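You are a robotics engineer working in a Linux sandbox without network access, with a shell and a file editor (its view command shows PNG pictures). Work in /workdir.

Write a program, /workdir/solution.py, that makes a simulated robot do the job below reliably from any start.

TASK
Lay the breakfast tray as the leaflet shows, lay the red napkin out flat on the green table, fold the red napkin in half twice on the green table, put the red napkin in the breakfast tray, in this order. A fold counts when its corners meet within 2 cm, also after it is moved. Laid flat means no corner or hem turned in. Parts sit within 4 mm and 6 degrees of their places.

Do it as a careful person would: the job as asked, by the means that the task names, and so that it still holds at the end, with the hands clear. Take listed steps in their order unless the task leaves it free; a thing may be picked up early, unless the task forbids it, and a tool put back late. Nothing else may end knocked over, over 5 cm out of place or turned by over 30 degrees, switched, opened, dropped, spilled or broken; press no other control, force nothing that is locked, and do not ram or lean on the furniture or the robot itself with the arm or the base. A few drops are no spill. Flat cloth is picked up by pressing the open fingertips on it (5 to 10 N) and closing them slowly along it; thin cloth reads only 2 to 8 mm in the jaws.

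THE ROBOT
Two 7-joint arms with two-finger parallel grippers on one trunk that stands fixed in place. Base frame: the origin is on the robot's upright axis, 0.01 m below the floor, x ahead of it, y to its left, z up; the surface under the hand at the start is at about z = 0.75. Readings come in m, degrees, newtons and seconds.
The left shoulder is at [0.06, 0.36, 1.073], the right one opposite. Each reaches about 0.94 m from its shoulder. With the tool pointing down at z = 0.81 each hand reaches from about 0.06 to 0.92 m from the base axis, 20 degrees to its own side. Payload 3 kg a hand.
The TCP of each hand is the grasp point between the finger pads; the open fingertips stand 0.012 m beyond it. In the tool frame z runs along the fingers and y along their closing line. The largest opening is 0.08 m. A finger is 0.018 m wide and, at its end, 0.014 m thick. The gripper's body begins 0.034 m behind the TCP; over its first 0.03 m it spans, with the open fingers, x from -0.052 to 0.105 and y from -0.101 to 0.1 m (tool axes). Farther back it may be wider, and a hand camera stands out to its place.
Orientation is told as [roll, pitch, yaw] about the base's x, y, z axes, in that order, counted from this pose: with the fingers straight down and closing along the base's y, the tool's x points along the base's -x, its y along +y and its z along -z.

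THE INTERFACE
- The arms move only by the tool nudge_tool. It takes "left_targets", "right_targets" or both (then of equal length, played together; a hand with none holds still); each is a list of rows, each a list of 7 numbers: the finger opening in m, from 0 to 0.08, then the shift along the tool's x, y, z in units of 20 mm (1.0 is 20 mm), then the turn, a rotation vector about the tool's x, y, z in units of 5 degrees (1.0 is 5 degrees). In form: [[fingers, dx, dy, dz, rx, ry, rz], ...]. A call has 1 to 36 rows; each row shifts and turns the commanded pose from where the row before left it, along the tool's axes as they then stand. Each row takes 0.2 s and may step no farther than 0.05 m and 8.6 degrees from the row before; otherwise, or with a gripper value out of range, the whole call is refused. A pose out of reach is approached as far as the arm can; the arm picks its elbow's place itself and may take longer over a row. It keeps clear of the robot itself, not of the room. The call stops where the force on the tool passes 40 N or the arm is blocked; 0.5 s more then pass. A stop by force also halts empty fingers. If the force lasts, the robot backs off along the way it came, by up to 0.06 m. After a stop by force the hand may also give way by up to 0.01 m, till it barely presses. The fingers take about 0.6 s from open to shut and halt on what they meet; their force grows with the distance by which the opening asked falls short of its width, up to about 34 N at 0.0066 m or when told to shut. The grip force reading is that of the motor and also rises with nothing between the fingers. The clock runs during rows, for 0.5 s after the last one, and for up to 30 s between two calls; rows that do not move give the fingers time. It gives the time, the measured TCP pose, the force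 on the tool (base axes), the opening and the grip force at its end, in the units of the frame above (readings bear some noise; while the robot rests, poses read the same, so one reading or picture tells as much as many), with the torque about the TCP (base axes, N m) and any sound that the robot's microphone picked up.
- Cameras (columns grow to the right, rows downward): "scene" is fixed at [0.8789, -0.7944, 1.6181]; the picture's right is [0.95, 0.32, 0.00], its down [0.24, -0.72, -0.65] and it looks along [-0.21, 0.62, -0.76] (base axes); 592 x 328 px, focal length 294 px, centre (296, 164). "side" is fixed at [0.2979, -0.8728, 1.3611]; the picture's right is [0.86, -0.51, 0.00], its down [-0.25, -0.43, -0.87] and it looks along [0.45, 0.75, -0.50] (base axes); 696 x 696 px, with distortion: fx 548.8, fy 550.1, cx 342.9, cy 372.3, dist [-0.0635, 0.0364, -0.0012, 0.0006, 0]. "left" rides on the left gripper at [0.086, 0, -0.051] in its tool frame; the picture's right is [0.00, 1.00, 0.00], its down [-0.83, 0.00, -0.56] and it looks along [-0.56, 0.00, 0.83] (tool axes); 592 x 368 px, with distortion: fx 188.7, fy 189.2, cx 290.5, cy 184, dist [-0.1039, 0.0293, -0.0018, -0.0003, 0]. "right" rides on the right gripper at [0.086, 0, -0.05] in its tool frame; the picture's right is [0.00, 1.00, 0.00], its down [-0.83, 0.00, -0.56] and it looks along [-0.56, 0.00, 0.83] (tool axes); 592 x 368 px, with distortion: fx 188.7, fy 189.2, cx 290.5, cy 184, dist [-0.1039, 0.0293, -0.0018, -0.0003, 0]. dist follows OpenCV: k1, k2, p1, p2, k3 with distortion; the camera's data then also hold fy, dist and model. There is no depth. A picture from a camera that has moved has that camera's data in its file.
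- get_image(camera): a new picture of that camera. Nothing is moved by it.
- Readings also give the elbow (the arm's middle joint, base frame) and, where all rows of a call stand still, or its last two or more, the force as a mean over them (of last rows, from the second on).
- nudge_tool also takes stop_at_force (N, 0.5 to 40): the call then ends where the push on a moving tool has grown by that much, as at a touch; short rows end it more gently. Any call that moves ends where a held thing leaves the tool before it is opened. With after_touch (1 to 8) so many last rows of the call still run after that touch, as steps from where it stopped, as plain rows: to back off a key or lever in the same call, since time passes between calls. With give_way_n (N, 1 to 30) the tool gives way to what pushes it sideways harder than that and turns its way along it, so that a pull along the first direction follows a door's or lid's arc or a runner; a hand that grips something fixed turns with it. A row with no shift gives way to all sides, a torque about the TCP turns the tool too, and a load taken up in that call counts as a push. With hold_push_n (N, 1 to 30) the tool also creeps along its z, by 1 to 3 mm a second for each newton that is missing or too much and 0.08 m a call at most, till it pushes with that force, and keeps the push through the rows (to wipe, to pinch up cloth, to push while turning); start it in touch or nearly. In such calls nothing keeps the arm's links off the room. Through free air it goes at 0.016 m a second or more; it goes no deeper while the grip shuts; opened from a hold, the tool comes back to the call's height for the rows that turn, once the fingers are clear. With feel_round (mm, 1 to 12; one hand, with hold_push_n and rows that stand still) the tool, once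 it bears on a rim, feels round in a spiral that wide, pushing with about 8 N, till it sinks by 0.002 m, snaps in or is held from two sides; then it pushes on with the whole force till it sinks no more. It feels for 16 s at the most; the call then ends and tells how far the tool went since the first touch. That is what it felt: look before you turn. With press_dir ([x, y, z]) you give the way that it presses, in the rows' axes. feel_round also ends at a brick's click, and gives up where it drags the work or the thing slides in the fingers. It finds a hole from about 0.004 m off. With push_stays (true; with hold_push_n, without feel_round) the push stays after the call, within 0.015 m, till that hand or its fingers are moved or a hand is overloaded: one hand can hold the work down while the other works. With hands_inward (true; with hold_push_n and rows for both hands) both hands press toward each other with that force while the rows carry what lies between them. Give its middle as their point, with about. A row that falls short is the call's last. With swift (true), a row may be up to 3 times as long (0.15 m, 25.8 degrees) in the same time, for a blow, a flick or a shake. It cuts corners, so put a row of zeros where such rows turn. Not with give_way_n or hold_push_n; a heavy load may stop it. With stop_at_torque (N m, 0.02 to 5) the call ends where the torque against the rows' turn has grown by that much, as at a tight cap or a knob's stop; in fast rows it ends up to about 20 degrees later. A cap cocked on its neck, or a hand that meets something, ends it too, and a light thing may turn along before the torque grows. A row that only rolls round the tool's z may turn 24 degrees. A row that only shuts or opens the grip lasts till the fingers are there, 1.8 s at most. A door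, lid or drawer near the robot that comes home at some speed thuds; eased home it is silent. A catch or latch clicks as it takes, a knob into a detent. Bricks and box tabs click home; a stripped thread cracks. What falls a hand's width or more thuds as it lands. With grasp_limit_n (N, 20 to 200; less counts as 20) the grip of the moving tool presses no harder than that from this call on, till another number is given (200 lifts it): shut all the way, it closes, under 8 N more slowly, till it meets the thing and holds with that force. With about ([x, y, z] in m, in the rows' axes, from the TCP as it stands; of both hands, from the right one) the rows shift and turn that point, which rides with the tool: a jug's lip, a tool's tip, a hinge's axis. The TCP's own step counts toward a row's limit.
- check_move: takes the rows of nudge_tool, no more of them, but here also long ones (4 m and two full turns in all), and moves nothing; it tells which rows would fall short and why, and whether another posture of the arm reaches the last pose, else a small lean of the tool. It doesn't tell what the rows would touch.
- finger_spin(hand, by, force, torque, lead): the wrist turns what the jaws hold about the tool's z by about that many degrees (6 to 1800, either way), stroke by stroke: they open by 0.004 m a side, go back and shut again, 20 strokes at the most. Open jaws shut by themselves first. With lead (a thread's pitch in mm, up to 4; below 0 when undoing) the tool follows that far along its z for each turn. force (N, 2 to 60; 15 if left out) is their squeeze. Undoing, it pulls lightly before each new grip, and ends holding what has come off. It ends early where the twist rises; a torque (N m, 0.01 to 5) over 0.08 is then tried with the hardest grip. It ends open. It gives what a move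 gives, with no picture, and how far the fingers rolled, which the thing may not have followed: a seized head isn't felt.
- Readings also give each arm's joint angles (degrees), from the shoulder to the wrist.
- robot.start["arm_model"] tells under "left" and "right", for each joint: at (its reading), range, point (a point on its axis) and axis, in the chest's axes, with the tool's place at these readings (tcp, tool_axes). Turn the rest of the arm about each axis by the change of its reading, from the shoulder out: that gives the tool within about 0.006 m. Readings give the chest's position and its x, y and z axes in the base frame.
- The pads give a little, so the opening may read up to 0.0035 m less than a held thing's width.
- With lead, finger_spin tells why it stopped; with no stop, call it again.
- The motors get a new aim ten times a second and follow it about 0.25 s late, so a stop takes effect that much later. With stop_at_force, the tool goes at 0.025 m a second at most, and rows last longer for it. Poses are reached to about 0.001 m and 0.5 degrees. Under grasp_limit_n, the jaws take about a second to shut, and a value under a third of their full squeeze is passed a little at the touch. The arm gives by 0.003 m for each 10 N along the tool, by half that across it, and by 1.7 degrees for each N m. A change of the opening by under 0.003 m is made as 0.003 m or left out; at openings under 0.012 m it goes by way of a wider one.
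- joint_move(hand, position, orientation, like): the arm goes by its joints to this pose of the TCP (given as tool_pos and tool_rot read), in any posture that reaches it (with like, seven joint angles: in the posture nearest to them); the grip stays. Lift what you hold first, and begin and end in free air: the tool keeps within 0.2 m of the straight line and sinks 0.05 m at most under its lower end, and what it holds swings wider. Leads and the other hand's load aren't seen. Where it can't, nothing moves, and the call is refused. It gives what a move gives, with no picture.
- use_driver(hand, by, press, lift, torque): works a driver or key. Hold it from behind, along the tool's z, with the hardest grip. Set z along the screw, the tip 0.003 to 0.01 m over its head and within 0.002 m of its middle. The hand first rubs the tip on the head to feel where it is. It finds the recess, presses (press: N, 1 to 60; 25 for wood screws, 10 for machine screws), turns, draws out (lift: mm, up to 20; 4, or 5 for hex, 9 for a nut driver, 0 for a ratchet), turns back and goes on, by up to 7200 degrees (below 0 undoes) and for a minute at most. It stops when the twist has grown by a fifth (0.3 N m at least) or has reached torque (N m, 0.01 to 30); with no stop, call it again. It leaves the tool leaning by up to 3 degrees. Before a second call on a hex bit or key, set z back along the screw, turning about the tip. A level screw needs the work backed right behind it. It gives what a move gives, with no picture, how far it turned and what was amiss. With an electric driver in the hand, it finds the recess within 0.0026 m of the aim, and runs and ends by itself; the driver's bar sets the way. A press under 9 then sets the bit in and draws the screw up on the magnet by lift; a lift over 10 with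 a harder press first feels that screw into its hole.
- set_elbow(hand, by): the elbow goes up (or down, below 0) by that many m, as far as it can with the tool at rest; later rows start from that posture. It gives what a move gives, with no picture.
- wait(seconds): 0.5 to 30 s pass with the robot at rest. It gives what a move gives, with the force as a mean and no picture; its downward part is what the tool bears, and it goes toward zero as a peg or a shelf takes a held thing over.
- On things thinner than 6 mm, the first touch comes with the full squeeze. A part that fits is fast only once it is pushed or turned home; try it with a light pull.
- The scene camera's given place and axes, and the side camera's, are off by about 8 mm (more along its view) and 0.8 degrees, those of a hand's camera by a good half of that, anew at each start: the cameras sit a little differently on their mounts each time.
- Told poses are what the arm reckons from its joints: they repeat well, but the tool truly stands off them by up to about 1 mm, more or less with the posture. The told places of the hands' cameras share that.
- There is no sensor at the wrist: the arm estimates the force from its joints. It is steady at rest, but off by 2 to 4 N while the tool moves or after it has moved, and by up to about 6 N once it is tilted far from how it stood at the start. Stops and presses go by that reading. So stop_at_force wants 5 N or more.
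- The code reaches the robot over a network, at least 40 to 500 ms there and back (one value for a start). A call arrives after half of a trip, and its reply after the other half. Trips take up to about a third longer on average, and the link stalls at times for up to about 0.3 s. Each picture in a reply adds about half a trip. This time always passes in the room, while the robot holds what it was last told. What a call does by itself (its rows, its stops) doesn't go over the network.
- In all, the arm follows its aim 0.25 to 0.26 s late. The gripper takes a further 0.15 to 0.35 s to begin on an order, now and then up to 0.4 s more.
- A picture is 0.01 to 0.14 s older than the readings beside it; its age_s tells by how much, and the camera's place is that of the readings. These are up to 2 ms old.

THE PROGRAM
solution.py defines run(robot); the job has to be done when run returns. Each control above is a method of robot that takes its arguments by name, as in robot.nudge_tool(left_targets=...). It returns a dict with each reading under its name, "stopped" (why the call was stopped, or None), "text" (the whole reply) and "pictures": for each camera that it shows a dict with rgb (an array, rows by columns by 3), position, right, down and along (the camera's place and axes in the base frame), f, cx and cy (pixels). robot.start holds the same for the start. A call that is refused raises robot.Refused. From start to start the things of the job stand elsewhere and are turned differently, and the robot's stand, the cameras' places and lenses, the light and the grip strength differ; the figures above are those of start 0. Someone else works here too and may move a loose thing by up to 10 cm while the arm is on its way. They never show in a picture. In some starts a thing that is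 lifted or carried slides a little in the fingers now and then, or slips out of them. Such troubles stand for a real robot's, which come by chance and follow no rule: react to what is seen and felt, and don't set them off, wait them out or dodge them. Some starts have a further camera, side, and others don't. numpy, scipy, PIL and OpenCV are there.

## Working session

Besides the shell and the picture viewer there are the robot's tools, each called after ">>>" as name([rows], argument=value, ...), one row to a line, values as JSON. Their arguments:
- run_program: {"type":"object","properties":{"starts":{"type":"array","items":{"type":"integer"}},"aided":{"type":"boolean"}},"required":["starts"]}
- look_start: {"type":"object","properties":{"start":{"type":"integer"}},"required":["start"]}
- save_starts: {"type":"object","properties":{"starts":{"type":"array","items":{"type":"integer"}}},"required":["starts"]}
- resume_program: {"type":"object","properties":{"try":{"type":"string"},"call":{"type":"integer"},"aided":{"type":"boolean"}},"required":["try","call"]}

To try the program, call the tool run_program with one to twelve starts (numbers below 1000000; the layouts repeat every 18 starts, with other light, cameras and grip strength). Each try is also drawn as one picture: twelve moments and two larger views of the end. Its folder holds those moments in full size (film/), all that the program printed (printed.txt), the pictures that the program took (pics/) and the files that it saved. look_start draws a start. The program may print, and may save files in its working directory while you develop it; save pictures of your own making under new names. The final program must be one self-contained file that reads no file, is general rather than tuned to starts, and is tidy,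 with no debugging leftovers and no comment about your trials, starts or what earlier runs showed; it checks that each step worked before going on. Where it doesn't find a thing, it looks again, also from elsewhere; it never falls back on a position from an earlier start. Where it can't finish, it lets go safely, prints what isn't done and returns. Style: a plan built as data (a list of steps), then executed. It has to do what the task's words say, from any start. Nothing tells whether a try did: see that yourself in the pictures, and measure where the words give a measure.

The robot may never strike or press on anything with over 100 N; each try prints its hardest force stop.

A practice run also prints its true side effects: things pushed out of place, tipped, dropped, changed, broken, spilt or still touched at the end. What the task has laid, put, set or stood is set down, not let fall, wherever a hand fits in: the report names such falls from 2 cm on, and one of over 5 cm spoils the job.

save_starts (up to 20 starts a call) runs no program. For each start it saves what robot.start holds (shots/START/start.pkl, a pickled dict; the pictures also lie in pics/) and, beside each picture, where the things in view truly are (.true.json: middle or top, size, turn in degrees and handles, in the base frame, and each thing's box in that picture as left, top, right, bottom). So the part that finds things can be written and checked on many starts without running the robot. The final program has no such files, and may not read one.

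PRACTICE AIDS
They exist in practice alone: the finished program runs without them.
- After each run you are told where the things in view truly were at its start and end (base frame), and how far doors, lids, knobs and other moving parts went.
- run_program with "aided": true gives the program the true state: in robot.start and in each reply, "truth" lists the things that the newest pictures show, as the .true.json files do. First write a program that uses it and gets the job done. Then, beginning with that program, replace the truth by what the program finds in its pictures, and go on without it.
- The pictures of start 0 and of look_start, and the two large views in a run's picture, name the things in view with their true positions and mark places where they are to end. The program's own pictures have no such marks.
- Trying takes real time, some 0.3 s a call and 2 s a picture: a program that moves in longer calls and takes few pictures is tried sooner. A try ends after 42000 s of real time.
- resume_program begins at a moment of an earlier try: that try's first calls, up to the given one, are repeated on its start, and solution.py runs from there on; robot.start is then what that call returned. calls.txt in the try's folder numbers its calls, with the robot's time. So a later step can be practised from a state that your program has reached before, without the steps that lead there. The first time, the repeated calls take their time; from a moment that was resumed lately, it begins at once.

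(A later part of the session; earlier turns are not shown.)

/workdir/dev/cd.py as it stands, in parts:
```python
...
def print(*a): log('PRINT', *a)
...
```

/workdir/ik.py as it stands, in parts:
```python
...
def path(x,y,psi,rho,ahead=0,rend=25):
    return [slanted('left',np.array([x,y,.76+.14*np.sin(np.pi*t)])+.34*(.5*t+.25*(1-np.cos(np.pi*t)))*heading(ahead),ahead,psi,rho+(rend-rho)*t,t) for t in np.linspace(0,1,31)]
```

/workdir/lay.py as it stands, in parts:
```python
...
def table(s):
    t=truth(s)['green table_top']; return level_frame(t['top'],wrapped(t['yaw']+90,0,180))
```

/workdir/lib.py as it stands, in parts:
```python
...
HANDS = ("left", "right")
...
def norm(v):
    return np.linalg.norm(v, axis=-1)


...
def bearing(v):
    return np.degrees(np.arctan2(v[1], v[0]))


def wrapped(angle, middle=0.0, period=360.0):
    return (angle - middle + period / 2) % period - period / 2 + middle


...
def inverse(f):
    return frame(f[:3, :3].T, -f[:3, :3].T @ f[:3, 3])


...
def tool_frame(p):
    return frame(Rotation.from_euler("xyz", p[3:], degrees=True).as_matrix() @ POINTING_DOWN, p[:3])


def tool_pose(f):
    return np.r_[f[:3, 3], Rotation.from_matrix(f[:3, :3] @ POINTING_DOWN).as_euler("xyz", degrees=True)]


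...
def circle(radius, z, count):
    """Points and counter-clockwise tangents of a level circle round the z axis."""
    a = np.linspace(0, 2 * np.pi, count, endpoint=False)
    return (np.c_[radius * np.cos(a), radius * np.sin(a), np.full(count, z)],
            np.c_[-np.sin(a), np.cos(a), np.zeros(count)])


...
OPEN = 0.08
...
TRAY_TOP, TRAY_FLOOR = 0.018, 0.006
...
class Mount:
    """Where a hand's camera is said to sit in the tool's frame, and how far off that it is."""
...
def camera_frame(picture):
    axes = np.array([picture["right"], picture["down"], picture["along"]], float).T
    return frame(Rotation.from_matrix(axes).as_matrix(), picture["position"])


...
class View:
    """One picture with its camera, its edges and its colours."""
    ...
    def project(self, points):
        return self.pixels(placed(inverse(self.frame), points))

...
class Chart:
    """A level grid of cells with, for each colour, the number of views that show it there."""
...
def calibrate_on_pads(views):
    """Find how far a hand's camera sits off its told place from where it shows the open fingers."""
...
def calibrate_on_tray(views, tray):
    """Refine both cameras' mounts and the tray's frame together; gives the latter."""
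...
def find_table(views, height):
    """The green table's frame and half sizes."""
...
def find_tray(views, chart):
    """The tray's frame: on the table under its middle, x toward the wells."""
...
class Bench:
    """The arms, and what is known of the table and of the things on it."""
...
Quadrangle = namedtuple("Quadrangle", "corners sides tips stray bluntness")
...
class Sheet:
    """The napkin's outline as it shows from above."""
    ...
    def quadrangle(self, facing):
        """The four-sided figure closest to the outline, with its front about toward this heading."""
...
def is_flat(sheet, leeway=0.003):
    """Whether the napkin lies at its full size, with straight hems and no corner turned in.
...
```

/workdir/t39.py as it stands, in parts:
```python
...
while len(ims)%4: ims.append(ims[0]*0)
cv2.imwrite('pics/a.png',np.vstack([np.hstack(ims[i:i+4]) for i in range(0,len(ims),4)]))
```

View /workdir/runs/155_start149/film.png

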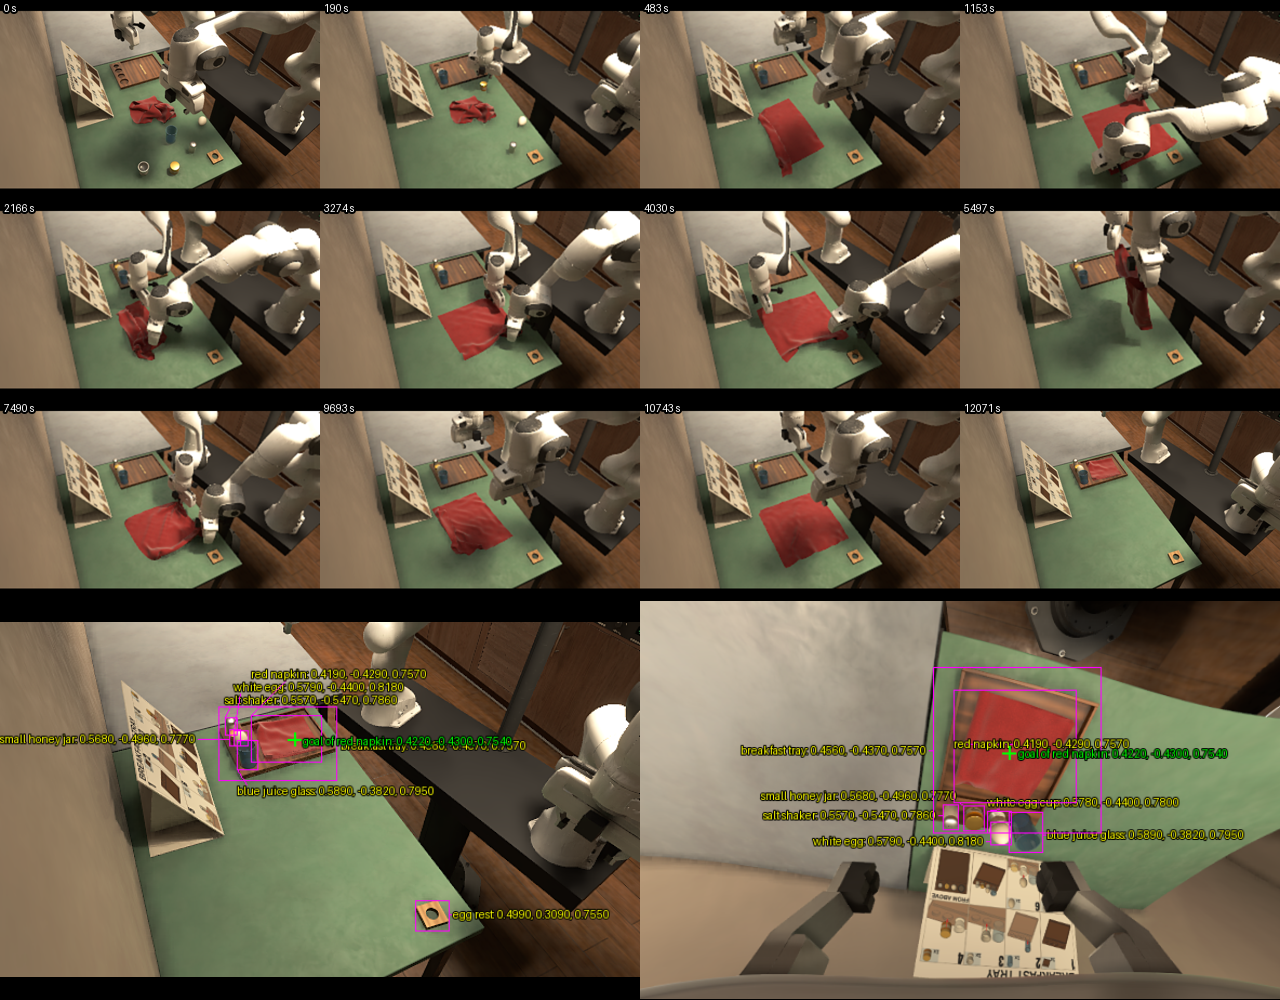

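>>> save_starts(starts=[144,145,146,147,148,149,150,151,152,153])

```text
shots/144: start.pkl, pics/000_scene.true.json, pics/000_right.true.json, pics/000_left.true.json, pics/000_side.true.json
shots/145: start.pkl, pics/000_scene.true.json, pics/000_right.true.json, pics/000_left.true.json, pics/000_side.true.json
shots/146: start.pkl, pics/000_scene.true.json, pics/000_right.true.json, pics/000_left.true.json, pics/000_side.true.json
shots/147: start.pkl, pics/000_scene.true.json, pics/000_right.true.json, pics/000_left.true.json, pics/000_side.true.json
shots/148: start.pkl, pics/000_scene.true.json, pics/000_right.true.json, pics/000_left.true.json, pics/000_side.true.json
shots/149: start.pkl, pics/000_scene.true.json, pics/000_right.true.json, pics/000_left.true.json, pics/000_side.true.json
shots/150: start.pkl, pics/000_scene.true.json, pics/000_right.true.json, pics/000_left.true.json, pics/000_side.true.json
shots/151: start.pkl, pics/000_scene.true.json, pics/000_right.true.json, pics/000_left.true.json, pics/000_side.true.json
shots/152: start.pkl, pics/000_scene.true.json, pics/000_right.true.json, pics/000_left.true.json, pics/000_side.true.json
shots/153: start.pkl, pics/000_scene.true.json, pics/000_right.true.json, pics/000_left.true.json, pics/000_side.true.json
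```

```bash
cd /workdir && nproc; ls runs/155_start150/pics | sort -n | head -30 | tr '\n' ' '; cat runs/155_start150/pics/$(ls runs/155_start150/pics | sort -n | grep json | tail -1); echo; grep -c get_image runs/155_start150/calls.txt; ls runs/155_start150/pics/*.png | wc -l; head -12 runs/155_start150/calls.txt; tail -3 runs/155_start150/calls.txt
```

```text
2
000_left.json 000_left.png 000_right.json 000_right.png 000_scene.json 000_scene.png 000_side.json 000_side.png 002_left.json 002_left.png 003_right.json 003_right.png 004_left.json 004_left.png 005_right.json 005_right.png 006_scene.json 006_scene.png 008_left.json 008_left.png 009_right.json 009_right.png 011_right.json 011_right.png 014_right.json 014_right.png 017_left.json 017_left.png 018_right.json 018_right.png {"position": [0.3779, -0.3173, 0.8445], "right": [0.1824, 0.9832, -0.0009], "down": [0.8125, -0.1503, 0.5632], "along": [0.5537, -0.1034, -0.8263], "f": 188.7, "cx": 290.5, "cy": 184.0, "fy": 189.2, "dist": [-0.1039, 0.0293, -0.0018, -0.0003, 0], "model": "radial", "age_s": 0.033}
136
140
1 1.1 s wait
2 1.3 s get_image
3 1.5 s get_image
4 1.7 s get_image
5 1.9 s get_image
6 2.1 s get_image
7 4.2 s nudge_tool
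8 4.3 s get_image
9 4.5 s get_image
10 7.1 s nudge_tool
11 7.2 s get_image
12 9.8 s nudge_tool
458 933.6 s nudge_tool
459 933.7 s get_image
460 937.1 s nudge_tool
```

```bash
cd /workdir && cat > u1.py <<'E'
"""u1.py RUN START: rebuild the sheets of an unaided try from its pictures -> u/RUN_START.pkl"""
import sys,glob,json,pickle,os
from lib import *
def load(run,st):
    d=f'runs/{run}_start{st}'; F=sorted(glob.glob(d+'/pics/*.png'),key=lambda f:int(os.path.basename(f).split('_')[0]))[4:]
    calls=[(int(l.split()[0]),float(l.split()[1])) for l in open(d+'/calls.txt') if 'get_image' in l]
    S=pickle.load(open(f'shots/{st}/start.pkl','rb'))
    pic=lambda f:dict(json.load(open(f[:-3]+'json')),rgb=cv2.imread(f)[...,::-1])
    cam=lambda f:f.split('_')[-1][:-4]
    M={h:Mount(inverse(tool_frame(np.r_[S[h+'_tool_pos'],S[h+'_tool_rot']]))@camera_frame(pic(F[k]))) for k,h in enumerate(HANDS)}
    V=lambda k,g=OPEN:View(pic(F[k]),M.get(cam(F[k])),g)
    b=Bench.__new__(Bench); first=[V(2),V(3)]
    b.table,b.table_half=find_table(first+[V(4)],.75); views=[V(5),V(6)]
    for p in zip(first,views): calibrate_on_pads(p)
    b.table,b.table_half=find_table(views,b.top); tray=find_tray(views,Chart(views,b.table,b.table_half-.02,.003))
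    views+=[V(7),V(8)]; b.tray=calibrate_on_tray(views,tray); b.table,b.table_half=find_table(views[:2],b.tray[2,3])
    T=[tool_pose(camera_frame(json.load(open(f[:-3]+'json')))@inverse(M[cam(f)].told)) if cam(f) in M else None for f in F]
    return b,F,calls,V,T,cam
if __name__=='__main__':
  run=sys.argv[1]
  for st in sys.argv[2:]:
    b,F,calls,V,T,cam=load(run,st); out=[]
    for k in range(9,len(F)):
        z=T[k][2]-b.top; yaw=wrapped(T[k][5]-bearing(b.table[:,0])); kind=None
        if cam(F[k])=='left' and abs(z-.36)<.012 and abs(yaw+90)<25 and k+1<len(F): kind='look'; vs=[V(k),V(k+1)]; h=0
        elif cam(F[k])=='right' and abs(z-.2)<.006 and abs(T[k][4]-20)<2 and abs(yaw-45)<12: kind='down'; vs=[V(k)]; h=TRAY_FLOOR*(norm((T[k][:3]-b.tray[:3,3])[:2])<.1)
        elif z<.058 and out: out.append(dict(kind='close',k=k,call=calls[k],cam=cam(F[k]),T=T[k])); continue
        elif out and cam(F[k])=='left' and .07<z<.17: out.append(dict(kind='arc',k=k,call=calls[k],span=norm(T[k][:2]-T[k+1][:2]))); continue
        elif out and cam(F[k])=='left' and abs(z-.34)<.01: out.append(dict(kind='map',k=k,call=calls[k])); continue
        else: continue
        try: s=Sheet(b,vs,h)
        except Setback: continue
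        q=s.quadrangle(bearing(b.table[:,0]))
        out.append(dict(kind=kind,k=k,call=calls[k],q=tuple(q),open=s.openness,flat=[is_flat(s,l) for l in (0,.004)],jpg=cv2.imencode('.jpg',s.chart.rgb.astype(np.uint8)[::-1,::-1,::-1])[1],mid=s.middle))
    os.makedirs('u',exist_ok=True); pickle.dump((b.table,b.table_half,b.tray,out),open(f'u/{run}_{st}.pkl','wb')); print(st,len(out),flush=True)
E
export OMP_NUM_THREADS=1; time ( python3 u1.py 155 149 144 146 147 150 > /tmp/a.txt 2>&1 & python3 u1.py 155 152 145 148 151 153 > /tmp/b.txt 2>&1; wait ); tail -5 /tmp/a.txt /tmp/b.txt 2>/dev/null || cat /tmp/a.txt /tmp/b.txt
```

```text
149 464
144 32
146 149
147 103
150 28
152 315
145 192
148 73
151 96
153 41
real	2m39.334s
user	5m0.925s
sys	0m3.221s
```

```bash
cd /workdir && cat > u2.py <<'E'
"""u2.py RUN STARTS: the sequence of looks"""
import sys,pickle,numpy as np
for st in sys.argv[2:]:
    *_,E=pickle.load(open(f'u/{sys.argv[1]}_{st}.pkl','rb')); s=st+': '; infold=False
    for i,e in enumerate(E):
        k=e['kind']
        if k=='map': s+='\n  M%d@%d '%(i,e['call'][1]) if infold else 'M'; infold=False
        elif k=='arc': s+=' A'; infold=True
        elif k=='close': s+=' c'
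        else:
            c,sd,t,stray,bl=e['q']; f=lambda v:','.join('%d'%round(x*1e3) for x in v)
            nxt=E[i+1]['kind'] if i+1<len(E) else ''
            if infold and nxt in('close','map') : s+=' [%d %s %s s%d b%s]'%(i,k[0],f(sd),round(stray*1e3),f(bl))
            elif infold: s+=k[0]
            else: s+='F' if e['flat'][0] else 'f' if e['flat'][1] else 'o' if e['open']>.85 else '.'
    print(s)
E
python3 u2.py 155 144 145 146 147 148 149 150 151 152 153
```

```text
144: ...MM.offFFFo Al [15 l 183,374,187,366 s4 b5,2,6,3] c cllll Al [24 l 191,183,188,186 s2 b8,6,5,8] clddd [30 d 188,190,179,183 s4 b3,7,1,1] c
145: ..............MMofooofooooooooooo.MM.oooooooFFFooffo Al [54 l 185,379,187,365 s5 b5,4,4,3] c cllll Al [63 l 188,186,188,191 s5 b10,9,7,9]
  M64@2228 M....MM....MM...MM........ooMMoooo..MM...MM.oooo.oooo.MMooooooooffffo Al [136 l 185,376,202,362 s9 b2,4,4,3]
  M137@4598 M......MM.MM.....oofoooooMMooo.fffoo Al [176 l 185,376,184,371 s3 b4,4,3,4] c cllll Al [185 l 184,186,187,187 s2 b1,2,4,3] cldd [190 d 188,186,179,182 s2 b6,3,1,3] c
146: ...MM.oooooMMoooooooff...oooMMoooooMMoFFFFFo Al [46 l 179,377,186,367 s6 b6,5,4,1] c
  M48@1562 M......MM..ooMMooMMooMMooooooMMooMMoooooooMMooooo.MM.oooooooooooooofo.MMfoooffffo Al [132 l 187,372,186,373 s1 b2,3,1,5] c cllll Al [141 l 190,186,190,187 s1 b5,3,5,7] clddd [147 d 187,187,179,175 s4 b2,5,1,5] c
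147: .....oooooofoffoMM.MM.ooooFFFFFo Al [34 l 185,375,186,370 s4 b0,3,7,9] c cllll Al [43 l 190,180,187,191 s3 b5,5,7,12] clddd [49 d 199,187,183,183 s2 b4,4,1,1]
  M50@1741 M...ooMMoofoooooo.oofoffooffFoofo Al [86 l 187,374,184,365 s4 b2,4,2,3] c cllll Al [95 l 190,181,185,184 s3 b7,8,6,9] clddd [101 d 185,186,182,183 s3 b2,7,2,0] c
148: .....MM.....oooooooFFFo Al [25 l 185,374,185,366 s5 b3,3,4,4] c cllll Al [34 l 185,184,190,189 s2 b4,3,4,7] clddd [40 d 192,188,189,178 s3 b2,5,2,1] c
  M42@1444 M....oFFFFo Al [56 l 187,372,184,374 s3 b4,2,3,4] c cllll Al [65 l 189,188,189,186 s1 b3,5,7,7] clddd [71 d 187,187,182,174 s2 b2,4,2,5] c
149: ..MM...ooooooooooooooooffofooo.MMoooooooooMMoooooooooo.MM......MM...oooooooooooooooooofFFoo Al [93 l 183,377,185,360 s6 b5,4,6,1] c
  M95@3003 M.....oooooofoFFooooooffoofooooMMoFffoooooooooo.ooooooMMoooooooofffoo Al [167 l 187,377,185,364 s5 b8,3,4,0] c
  M169@5051 M.MM...MM........oooFFFoMMoooffoFfoMMofffoffoFFoMMoFFFFoMMoffffoFFoMMoFFooMMoFFooMMofofFFoMMoFfoooooofo.o.oo.MM..oooooooooFFo Al [297 l 185,378,195,370 s3 b6,4,5,3]
  M298@8254 M..ooooooooooooooooo.MM.fFFo Al [329 l 185,375,186,376 s5 b5,2,3,7] c cllll Al [338 l 192,185,183,187 s1 b8,5,8,3] clddd [344 d 186,196,187,175 s2 b1,6,2,3]
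  M345@9407 M..MM.....oooFFo Al [364 l 185,379,184,371 s3 b6,3,4,4] c cllll Al [373 l 188,187,184,186 s2 b9,2,3,1] clddd [379 d 201,189,179,187 s12 b18,5,2,4]
  M380@10192 M...MM...ooooooooooooooofFFo Al [411 l 186,371,183,371 s3 b5,2,2,6] c cllll Al [420 l 188,185,189,192 s2 b5,1,8,5] c
  M422@11130 M........MM...fffoffFFo Al [448 l 182,376,183,363 s5 b2,4,3,1] c cllll Al [457 l 184,186,191,187 s1 b4,3,6,6] cldd [462 d 191,185,181,183 s4 b7,2,1,1] c
150: ....o.FFo Al [11 l 183,373,188,370 s4 b4,2,3,5] c cllll Al [20 l 191,182,185,185 s2 b6,8,7,6] clddd [26 d 188,191,185,178 s3 b1,6,1,1] c
151: ......fffffoofffoooMMoooooo.foofoo.MM...MM..oooooooooooooooMMooffooffoofoofooo Al [80 l 182,373,182,366 s3 b6,2,4,2] c cllll Al [89 l 191,183,188,190 s2 b5,6,5,9] cldd [94 d 189,187,187,183 s2 b7,2,2,2] c
152: .............MM..MM.....MM.oMMoooooooooo.oofffMMoofffo Al [56 l 187,374,184,367 s5 b6,7,4,7] c cllll Al [65 l 190,184,189,197 s5 b7,4,6,15]
  M66@2420 M......ooooMMoooooooofo.ooooooooooooooooooooMMooo.ffo Al [122 l 185,371,179,374 s5 b10,2,3,6]
  M123@4169 M......oooofo..MM.MM..ooooooofoofo.ooffMMooooffo Al [174 l 183,372,183,370 s3 b8,3,3,6] c cllll Al [183 l 192,184,187,182 s3 b9,8,7,9] cldd [188 d 195,200,182,175 s5 b2,15,2,4]
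  M189@6152 M..MM..........MM..oFFFooFfffoofooMMfo...ooooooooooo.MM.oooFFFo Al [255 l 185,374,182,366 s2 b1,4,3,2] c cllll Al [264 l 182,184,191,187 s2 b2,4,3,10] cldd [269 d 194,190,174,184 s2 b10,3,2,2] c
  M271@8420 M.....o...ooooooo.MMofFFo Al [299 l 185,375,186,372 s2 b5,3,2,2] c cllll Al [308 l 184,186,191,191 s2 b3,4,6,11] cldd [313 d 187,186,185,181 s2 b2,4,2,0] c
153: ......MM...ooooFFooFfo Al [24 l 186,374,187,366 s3 b5,4,5,4] c cllll Al [33 l 189,181,189,188 s2 b4,5,7,9] clddd [39 d 190,190,176,176 s6 b4,3,2,2] c
```

```bash
cd /workdir && cat > u3.py <<'E'
"""u3.py RUN cols start:i,i,... : montage of looks ('start:flat' = flattest look before the last first fold)"""
import sys,pickle,numpy as np,cv2
ims=[]; R=int(sys.argv[3])
for a in sys.argv[4:]:
    st,idx=a.split(':'); table,half,_,E=pickle.load(open(f'u/{sys.argv[1]}_{st}.pkl','rb'))
    if idx=='flat':
        j=[i for i,e in enumerate(E) if e['kind']=='arc'][-2]; I=[max(i for i in range(j) if 'flat' in E[i] and E[i]['flat'][1])]; print(st,j-I[0])
    else: I=eval('np.r_['+idx.replace('-',':')+']')
    for i in I:
        e=E[i]
        if 'jpg' not in e: continue
        im=cv2.copyMakeBorder(cv2.imdecode(e['jpg'],1),*[200]*4,0); c=((half+.05-(np.linalg.inv(table)@np.r_[e['mid'],1])[:2])/.002).astype(int)+200
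        im=cv2.resize(im[c[0]-R:c[0]+R,c[1]-R:c[1]+R],(330,330),interpolation=cv2.INTER_CUBIC).astype(np.float32); im=(im*235/np.percentile(im,99)).clip(0,255).astype(np.uint8)
        f=lambda v:','.join('%d'%round(x*1e3) for x in v); _,sd,_,stray,bl=e['q']
        cv2.putText(im,f'{st}:{i} {f(sd)} s{stray*1e3:.0f} b{f(bl)}',(3,14),0,.42,(255,255,255),1); ims.append(im)
n=int(sys.argv[2])
while len(ims)%n: ims.append(ims[0]*0)
cv2.imwrite('pics/a.png',np.vstack([np.hstack(ims[i:i+n]) for i in range(0,len(ims),n)]))
E
python3 u3.py 155 5 125 144:flat 145:flat 146:flat 147:flat 148:flat 149:flat 150:flat 151:flat 152:flat 153:flat 149:189-192,207-210,212-215,225-228
```

```text
144 2
145 3
146 2
147 2
148 2
149 2
150 2
151 4
152 2
153 2
```

View /workdir/pics/a.png

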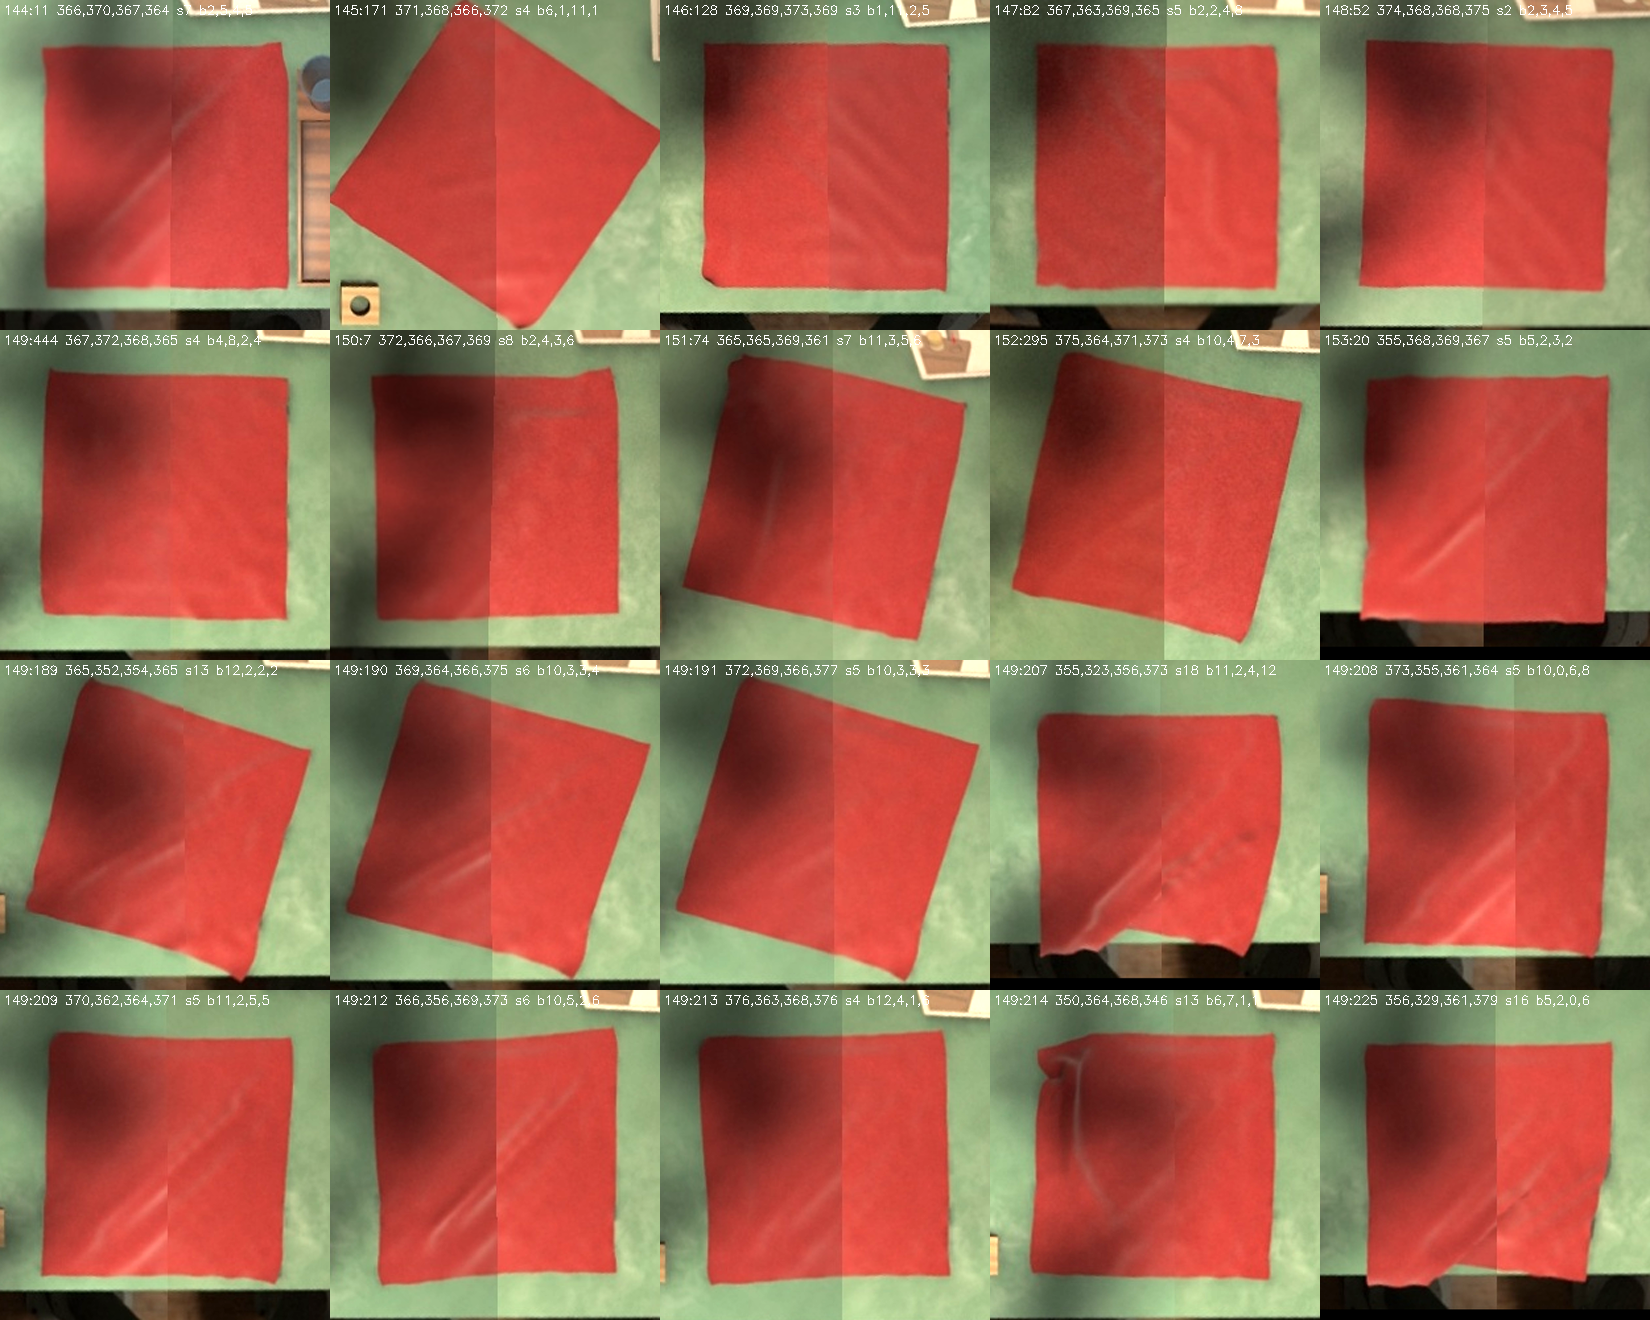

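```bash
cd /workdir; cat > u4.py <<'E'
"""u4.py RUN start:i ...: the bluntest corner as both cameras show it"""
from u1 import *
rows=[]; L={}
for a in sys.argv[2:]:
    st,i=a.split(':'); E=pickle.load(open(f'u/{sys.argv[1]}_{st}.pkl','rb'))[-1]; e=E[int(i)]
    if st not in L: L[st]=load(sys.argv[1],st)
    b,F,calls,V,T,cam=L[st]; q=Quadrangle(*e['q']); j=q.bluntness.argmax(); ims=[]
    for k in (e['k'],e['k']+1):
        v=V(k); c=v.project(q.corners[j]); r=20; s=7
        im=cv2.resize(cv2.getRectSubPix(v.rgb.astype(np.uint8),(2*r+1,2*r+1),tuple(map(float,c))),None,fx=s,fy=s,interpolation=cv2.INTER_CUBIC)[...,::-1].astype(float); im=(im*240/im.max()).astype(np.uint8).copy()
        cv2.circle(im,(r*s+3,r*s+3),2,(255,255,255),-1); cv2.putText(im,f'{a} b{q.bluntness[j]*1e3:.1f}',(3,14),0,.5,(255,255,255),1); ims.append(im)
    rows.append(np.vstack(ims))
while len(rows)%6: rows.append(rows[0]*0)
cv2.imwrite('pics/a.png',np.vstack([np.hstack(rows[i:i+6]) for i in range(0,len(rows),6)]))
E
python3 u4.py 155 145:171 146:128 151:74 151:76 152:295 149:190; python3 - <<'E'
import pickle,numpy as np
for st in range(144,154):
    E=pickle.load(open(f'/workdir/u/155_{st}.pkl','rb'))[-1]
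    print(st,' '.join('%s%d'%('F' if e['flat'][0] else 'f',round(1e3*max(e['q'][4]))) if 'flat' in e else '|' for e in E if e['kind']=='arc' or e.get('flat',[0,0])[1]))
E
```

```text
144 f6 f11 F5 F6 F5 | |
145 f10 f12 F5 F7 F7 f8 f5 | | f11 f10 f11 f11 | f11 f11 f11 f11 | |
146 f10 f9 F7 F6 F6 F6 F7 | f14 f14 f10 f13 f13 f11 | |
147 f12 f12 f13 F5 F4 F4 F4 F6 | | f14 f14 f13 f12 f9 f9 F9 f8 | |
148 F6 F6 F5 | | F8 F6 F5 F5 | |
149 f7 f6 f6 f7 F7 F6 | f9 F8 F9 f8 f8 f8 F10 f8 f12 f6 f6 f6 | F10 F10 F10 f13 f12 F10 f11 f10 f11 f12 f10 f12 F5 F6 F5 F6 F5 F5 f4 f6 f11 f9 F7 F7 F7 F8 F8 F8 f7 f6 F5 F5 F5 f6 f8 F8 F8 | f5 F8 F8 | | F10 F10 | | f11 F8 F9 | | f13 f9 f13 f9 f7 F8 F8 | |
150 F7 F6 | |
151 f13 f14 f13 f11 f10 f12 f12 f13 f11 f9 f12 f13 f11 f13 f14 f11 | |
152 f13 f13 f13 f12 f13 f13 | | f14 f8 f8 | f14 f8 f13 f13 f13 f10 f10 | | F7 F6 F5 F6 f9 f9 f6 f7 f10 F9 F6 F6 | | f8 F10 F10 | |
153 F6 F7 F6 f5 | |
```

View /workdir/pics/a.png

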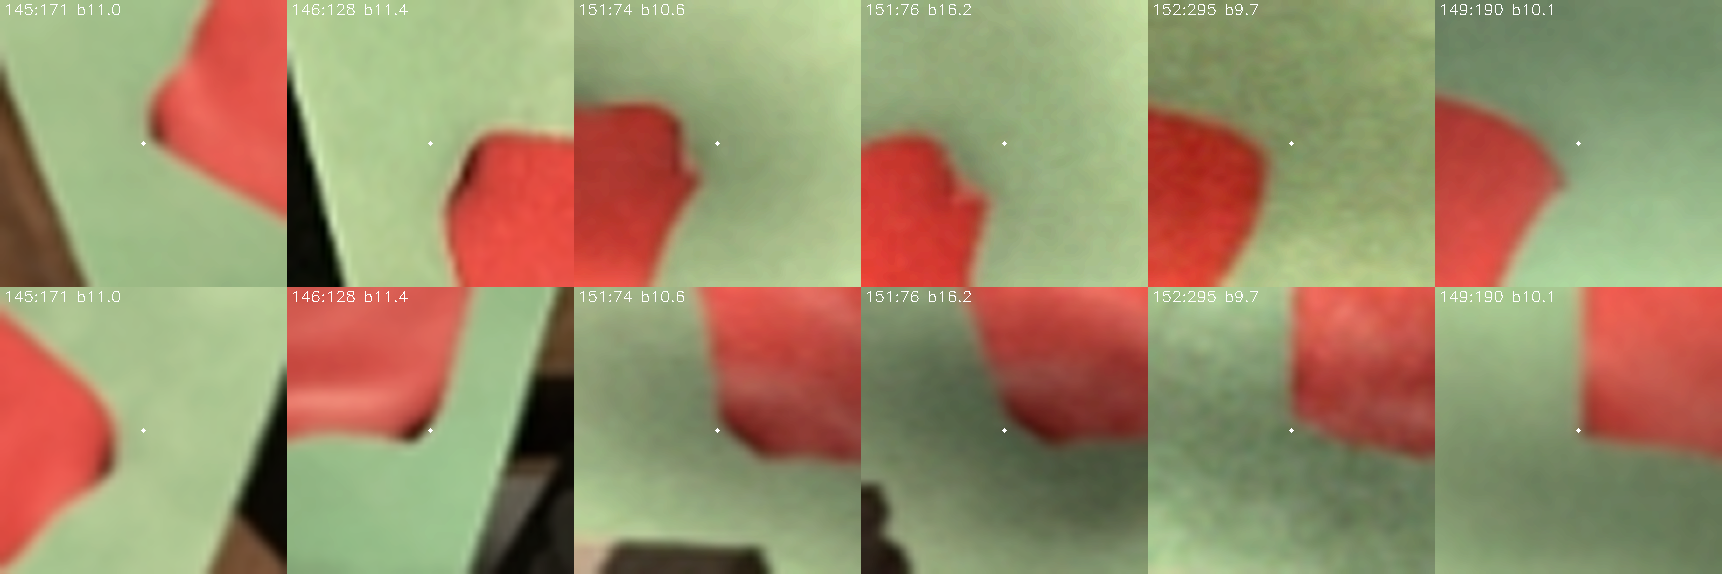

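```bash
cd /workdir && cat > u5.py <<'E'
import pickle,numpy as np,collections
C=collections.Counter(); pick=collections.defaultdict(list); T=collections.Counter()
for st in range(144,154):
    E=pickle.load(open(f'u/155_{st}.pkl','rb'))[-1]
    for i,(e,n) in enumerate(zip(E,E[1:])):
        if e['kind']!='look': continue
        dt=n['call'][1]-e['call'][1]; _,sd,_,stray,bl=e['q']; sp=(sd[:2]+sd[2:])/2
        lift=dt>36 and n['kind']=='look'
        T[('open' if e['open']>.85 else 'heap','lift' if lift else n['kind'])]+=dt; T[('n','open' if e['open']>.85 else 'heap','lift' if lift else n['kind'])]+=1
        if e['open']>.85 and lift:
            full=sp.mean()>.362 and sp.min()>.358
            k='flat' if e['flat'][0] else ('full ' if full else 'small ')+('b<10' if bl.max()<.0095 else 'b<16' if bl.max()<.016 else 'b<25' if bl.max()<.025 else 'big')
            C[k]+=1; pick[k].append(f'{st}:{i}')
print(C); print({k:round(v) for k,v in T.items()})
for k,v in pick.items(): open('/tmp/'+k.replace(' ','_').replace('<','')+'.txt','w').write(' '.join(v))
E
python3 u5.py; python3 u3.py 155 6 135 $(cat /tmp/full_b16.txt | tr ' ' '\n' | awk 'NR%3==0' | head -12) $(cat /tmp/full_b25.txt | tr ' ' '\n' | awk 'NR%3==0' | head -6) $(cat /tmp/small_b10.txt | tr ' ' '\n' | awk 'NR%4==0' | head -6) $(cat /tmp/small_b16.txt /dev/null | tr ' ' '\n' | awk 'NR%4==0' | head -6)
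```

```text
Counter({'small b<25': 41, 'full b<16': 39, 'small b<16': 28, 'full b<25': 24, 'small b<10': 17, 'full b<10': 15, 'full big': 2, 'flat': 1, 'small big': 1})
{('heap', 'lift'): 9163, ('n', 'heap', 'lift'): 155, ('heap', 'map'): 1719, ('n', 'heap', 'map'): 45, ('open', 'look'): 10384, ('n', 'open', 'look'): 475, ('open', 'lift'): 9741, ('n', 'open', 'lift'): 168, ('open', 'arc'): 778, ('n', 'open', 'arc'): 25, ('heap', 'look'): 3211, ('n', 'heap', 'look'): 173, ('heap', 'close'): 237, ('n', 'heap', 'close'): 39, ('heap', 'arc'): 547, ('n', 'heap', 'arc'): 19, ('heap', 'down'): 219, ('n', 'heap', 'down'): 16, ('open', 'map'): 1116, ('n', 'open', 'map'): 32}
```

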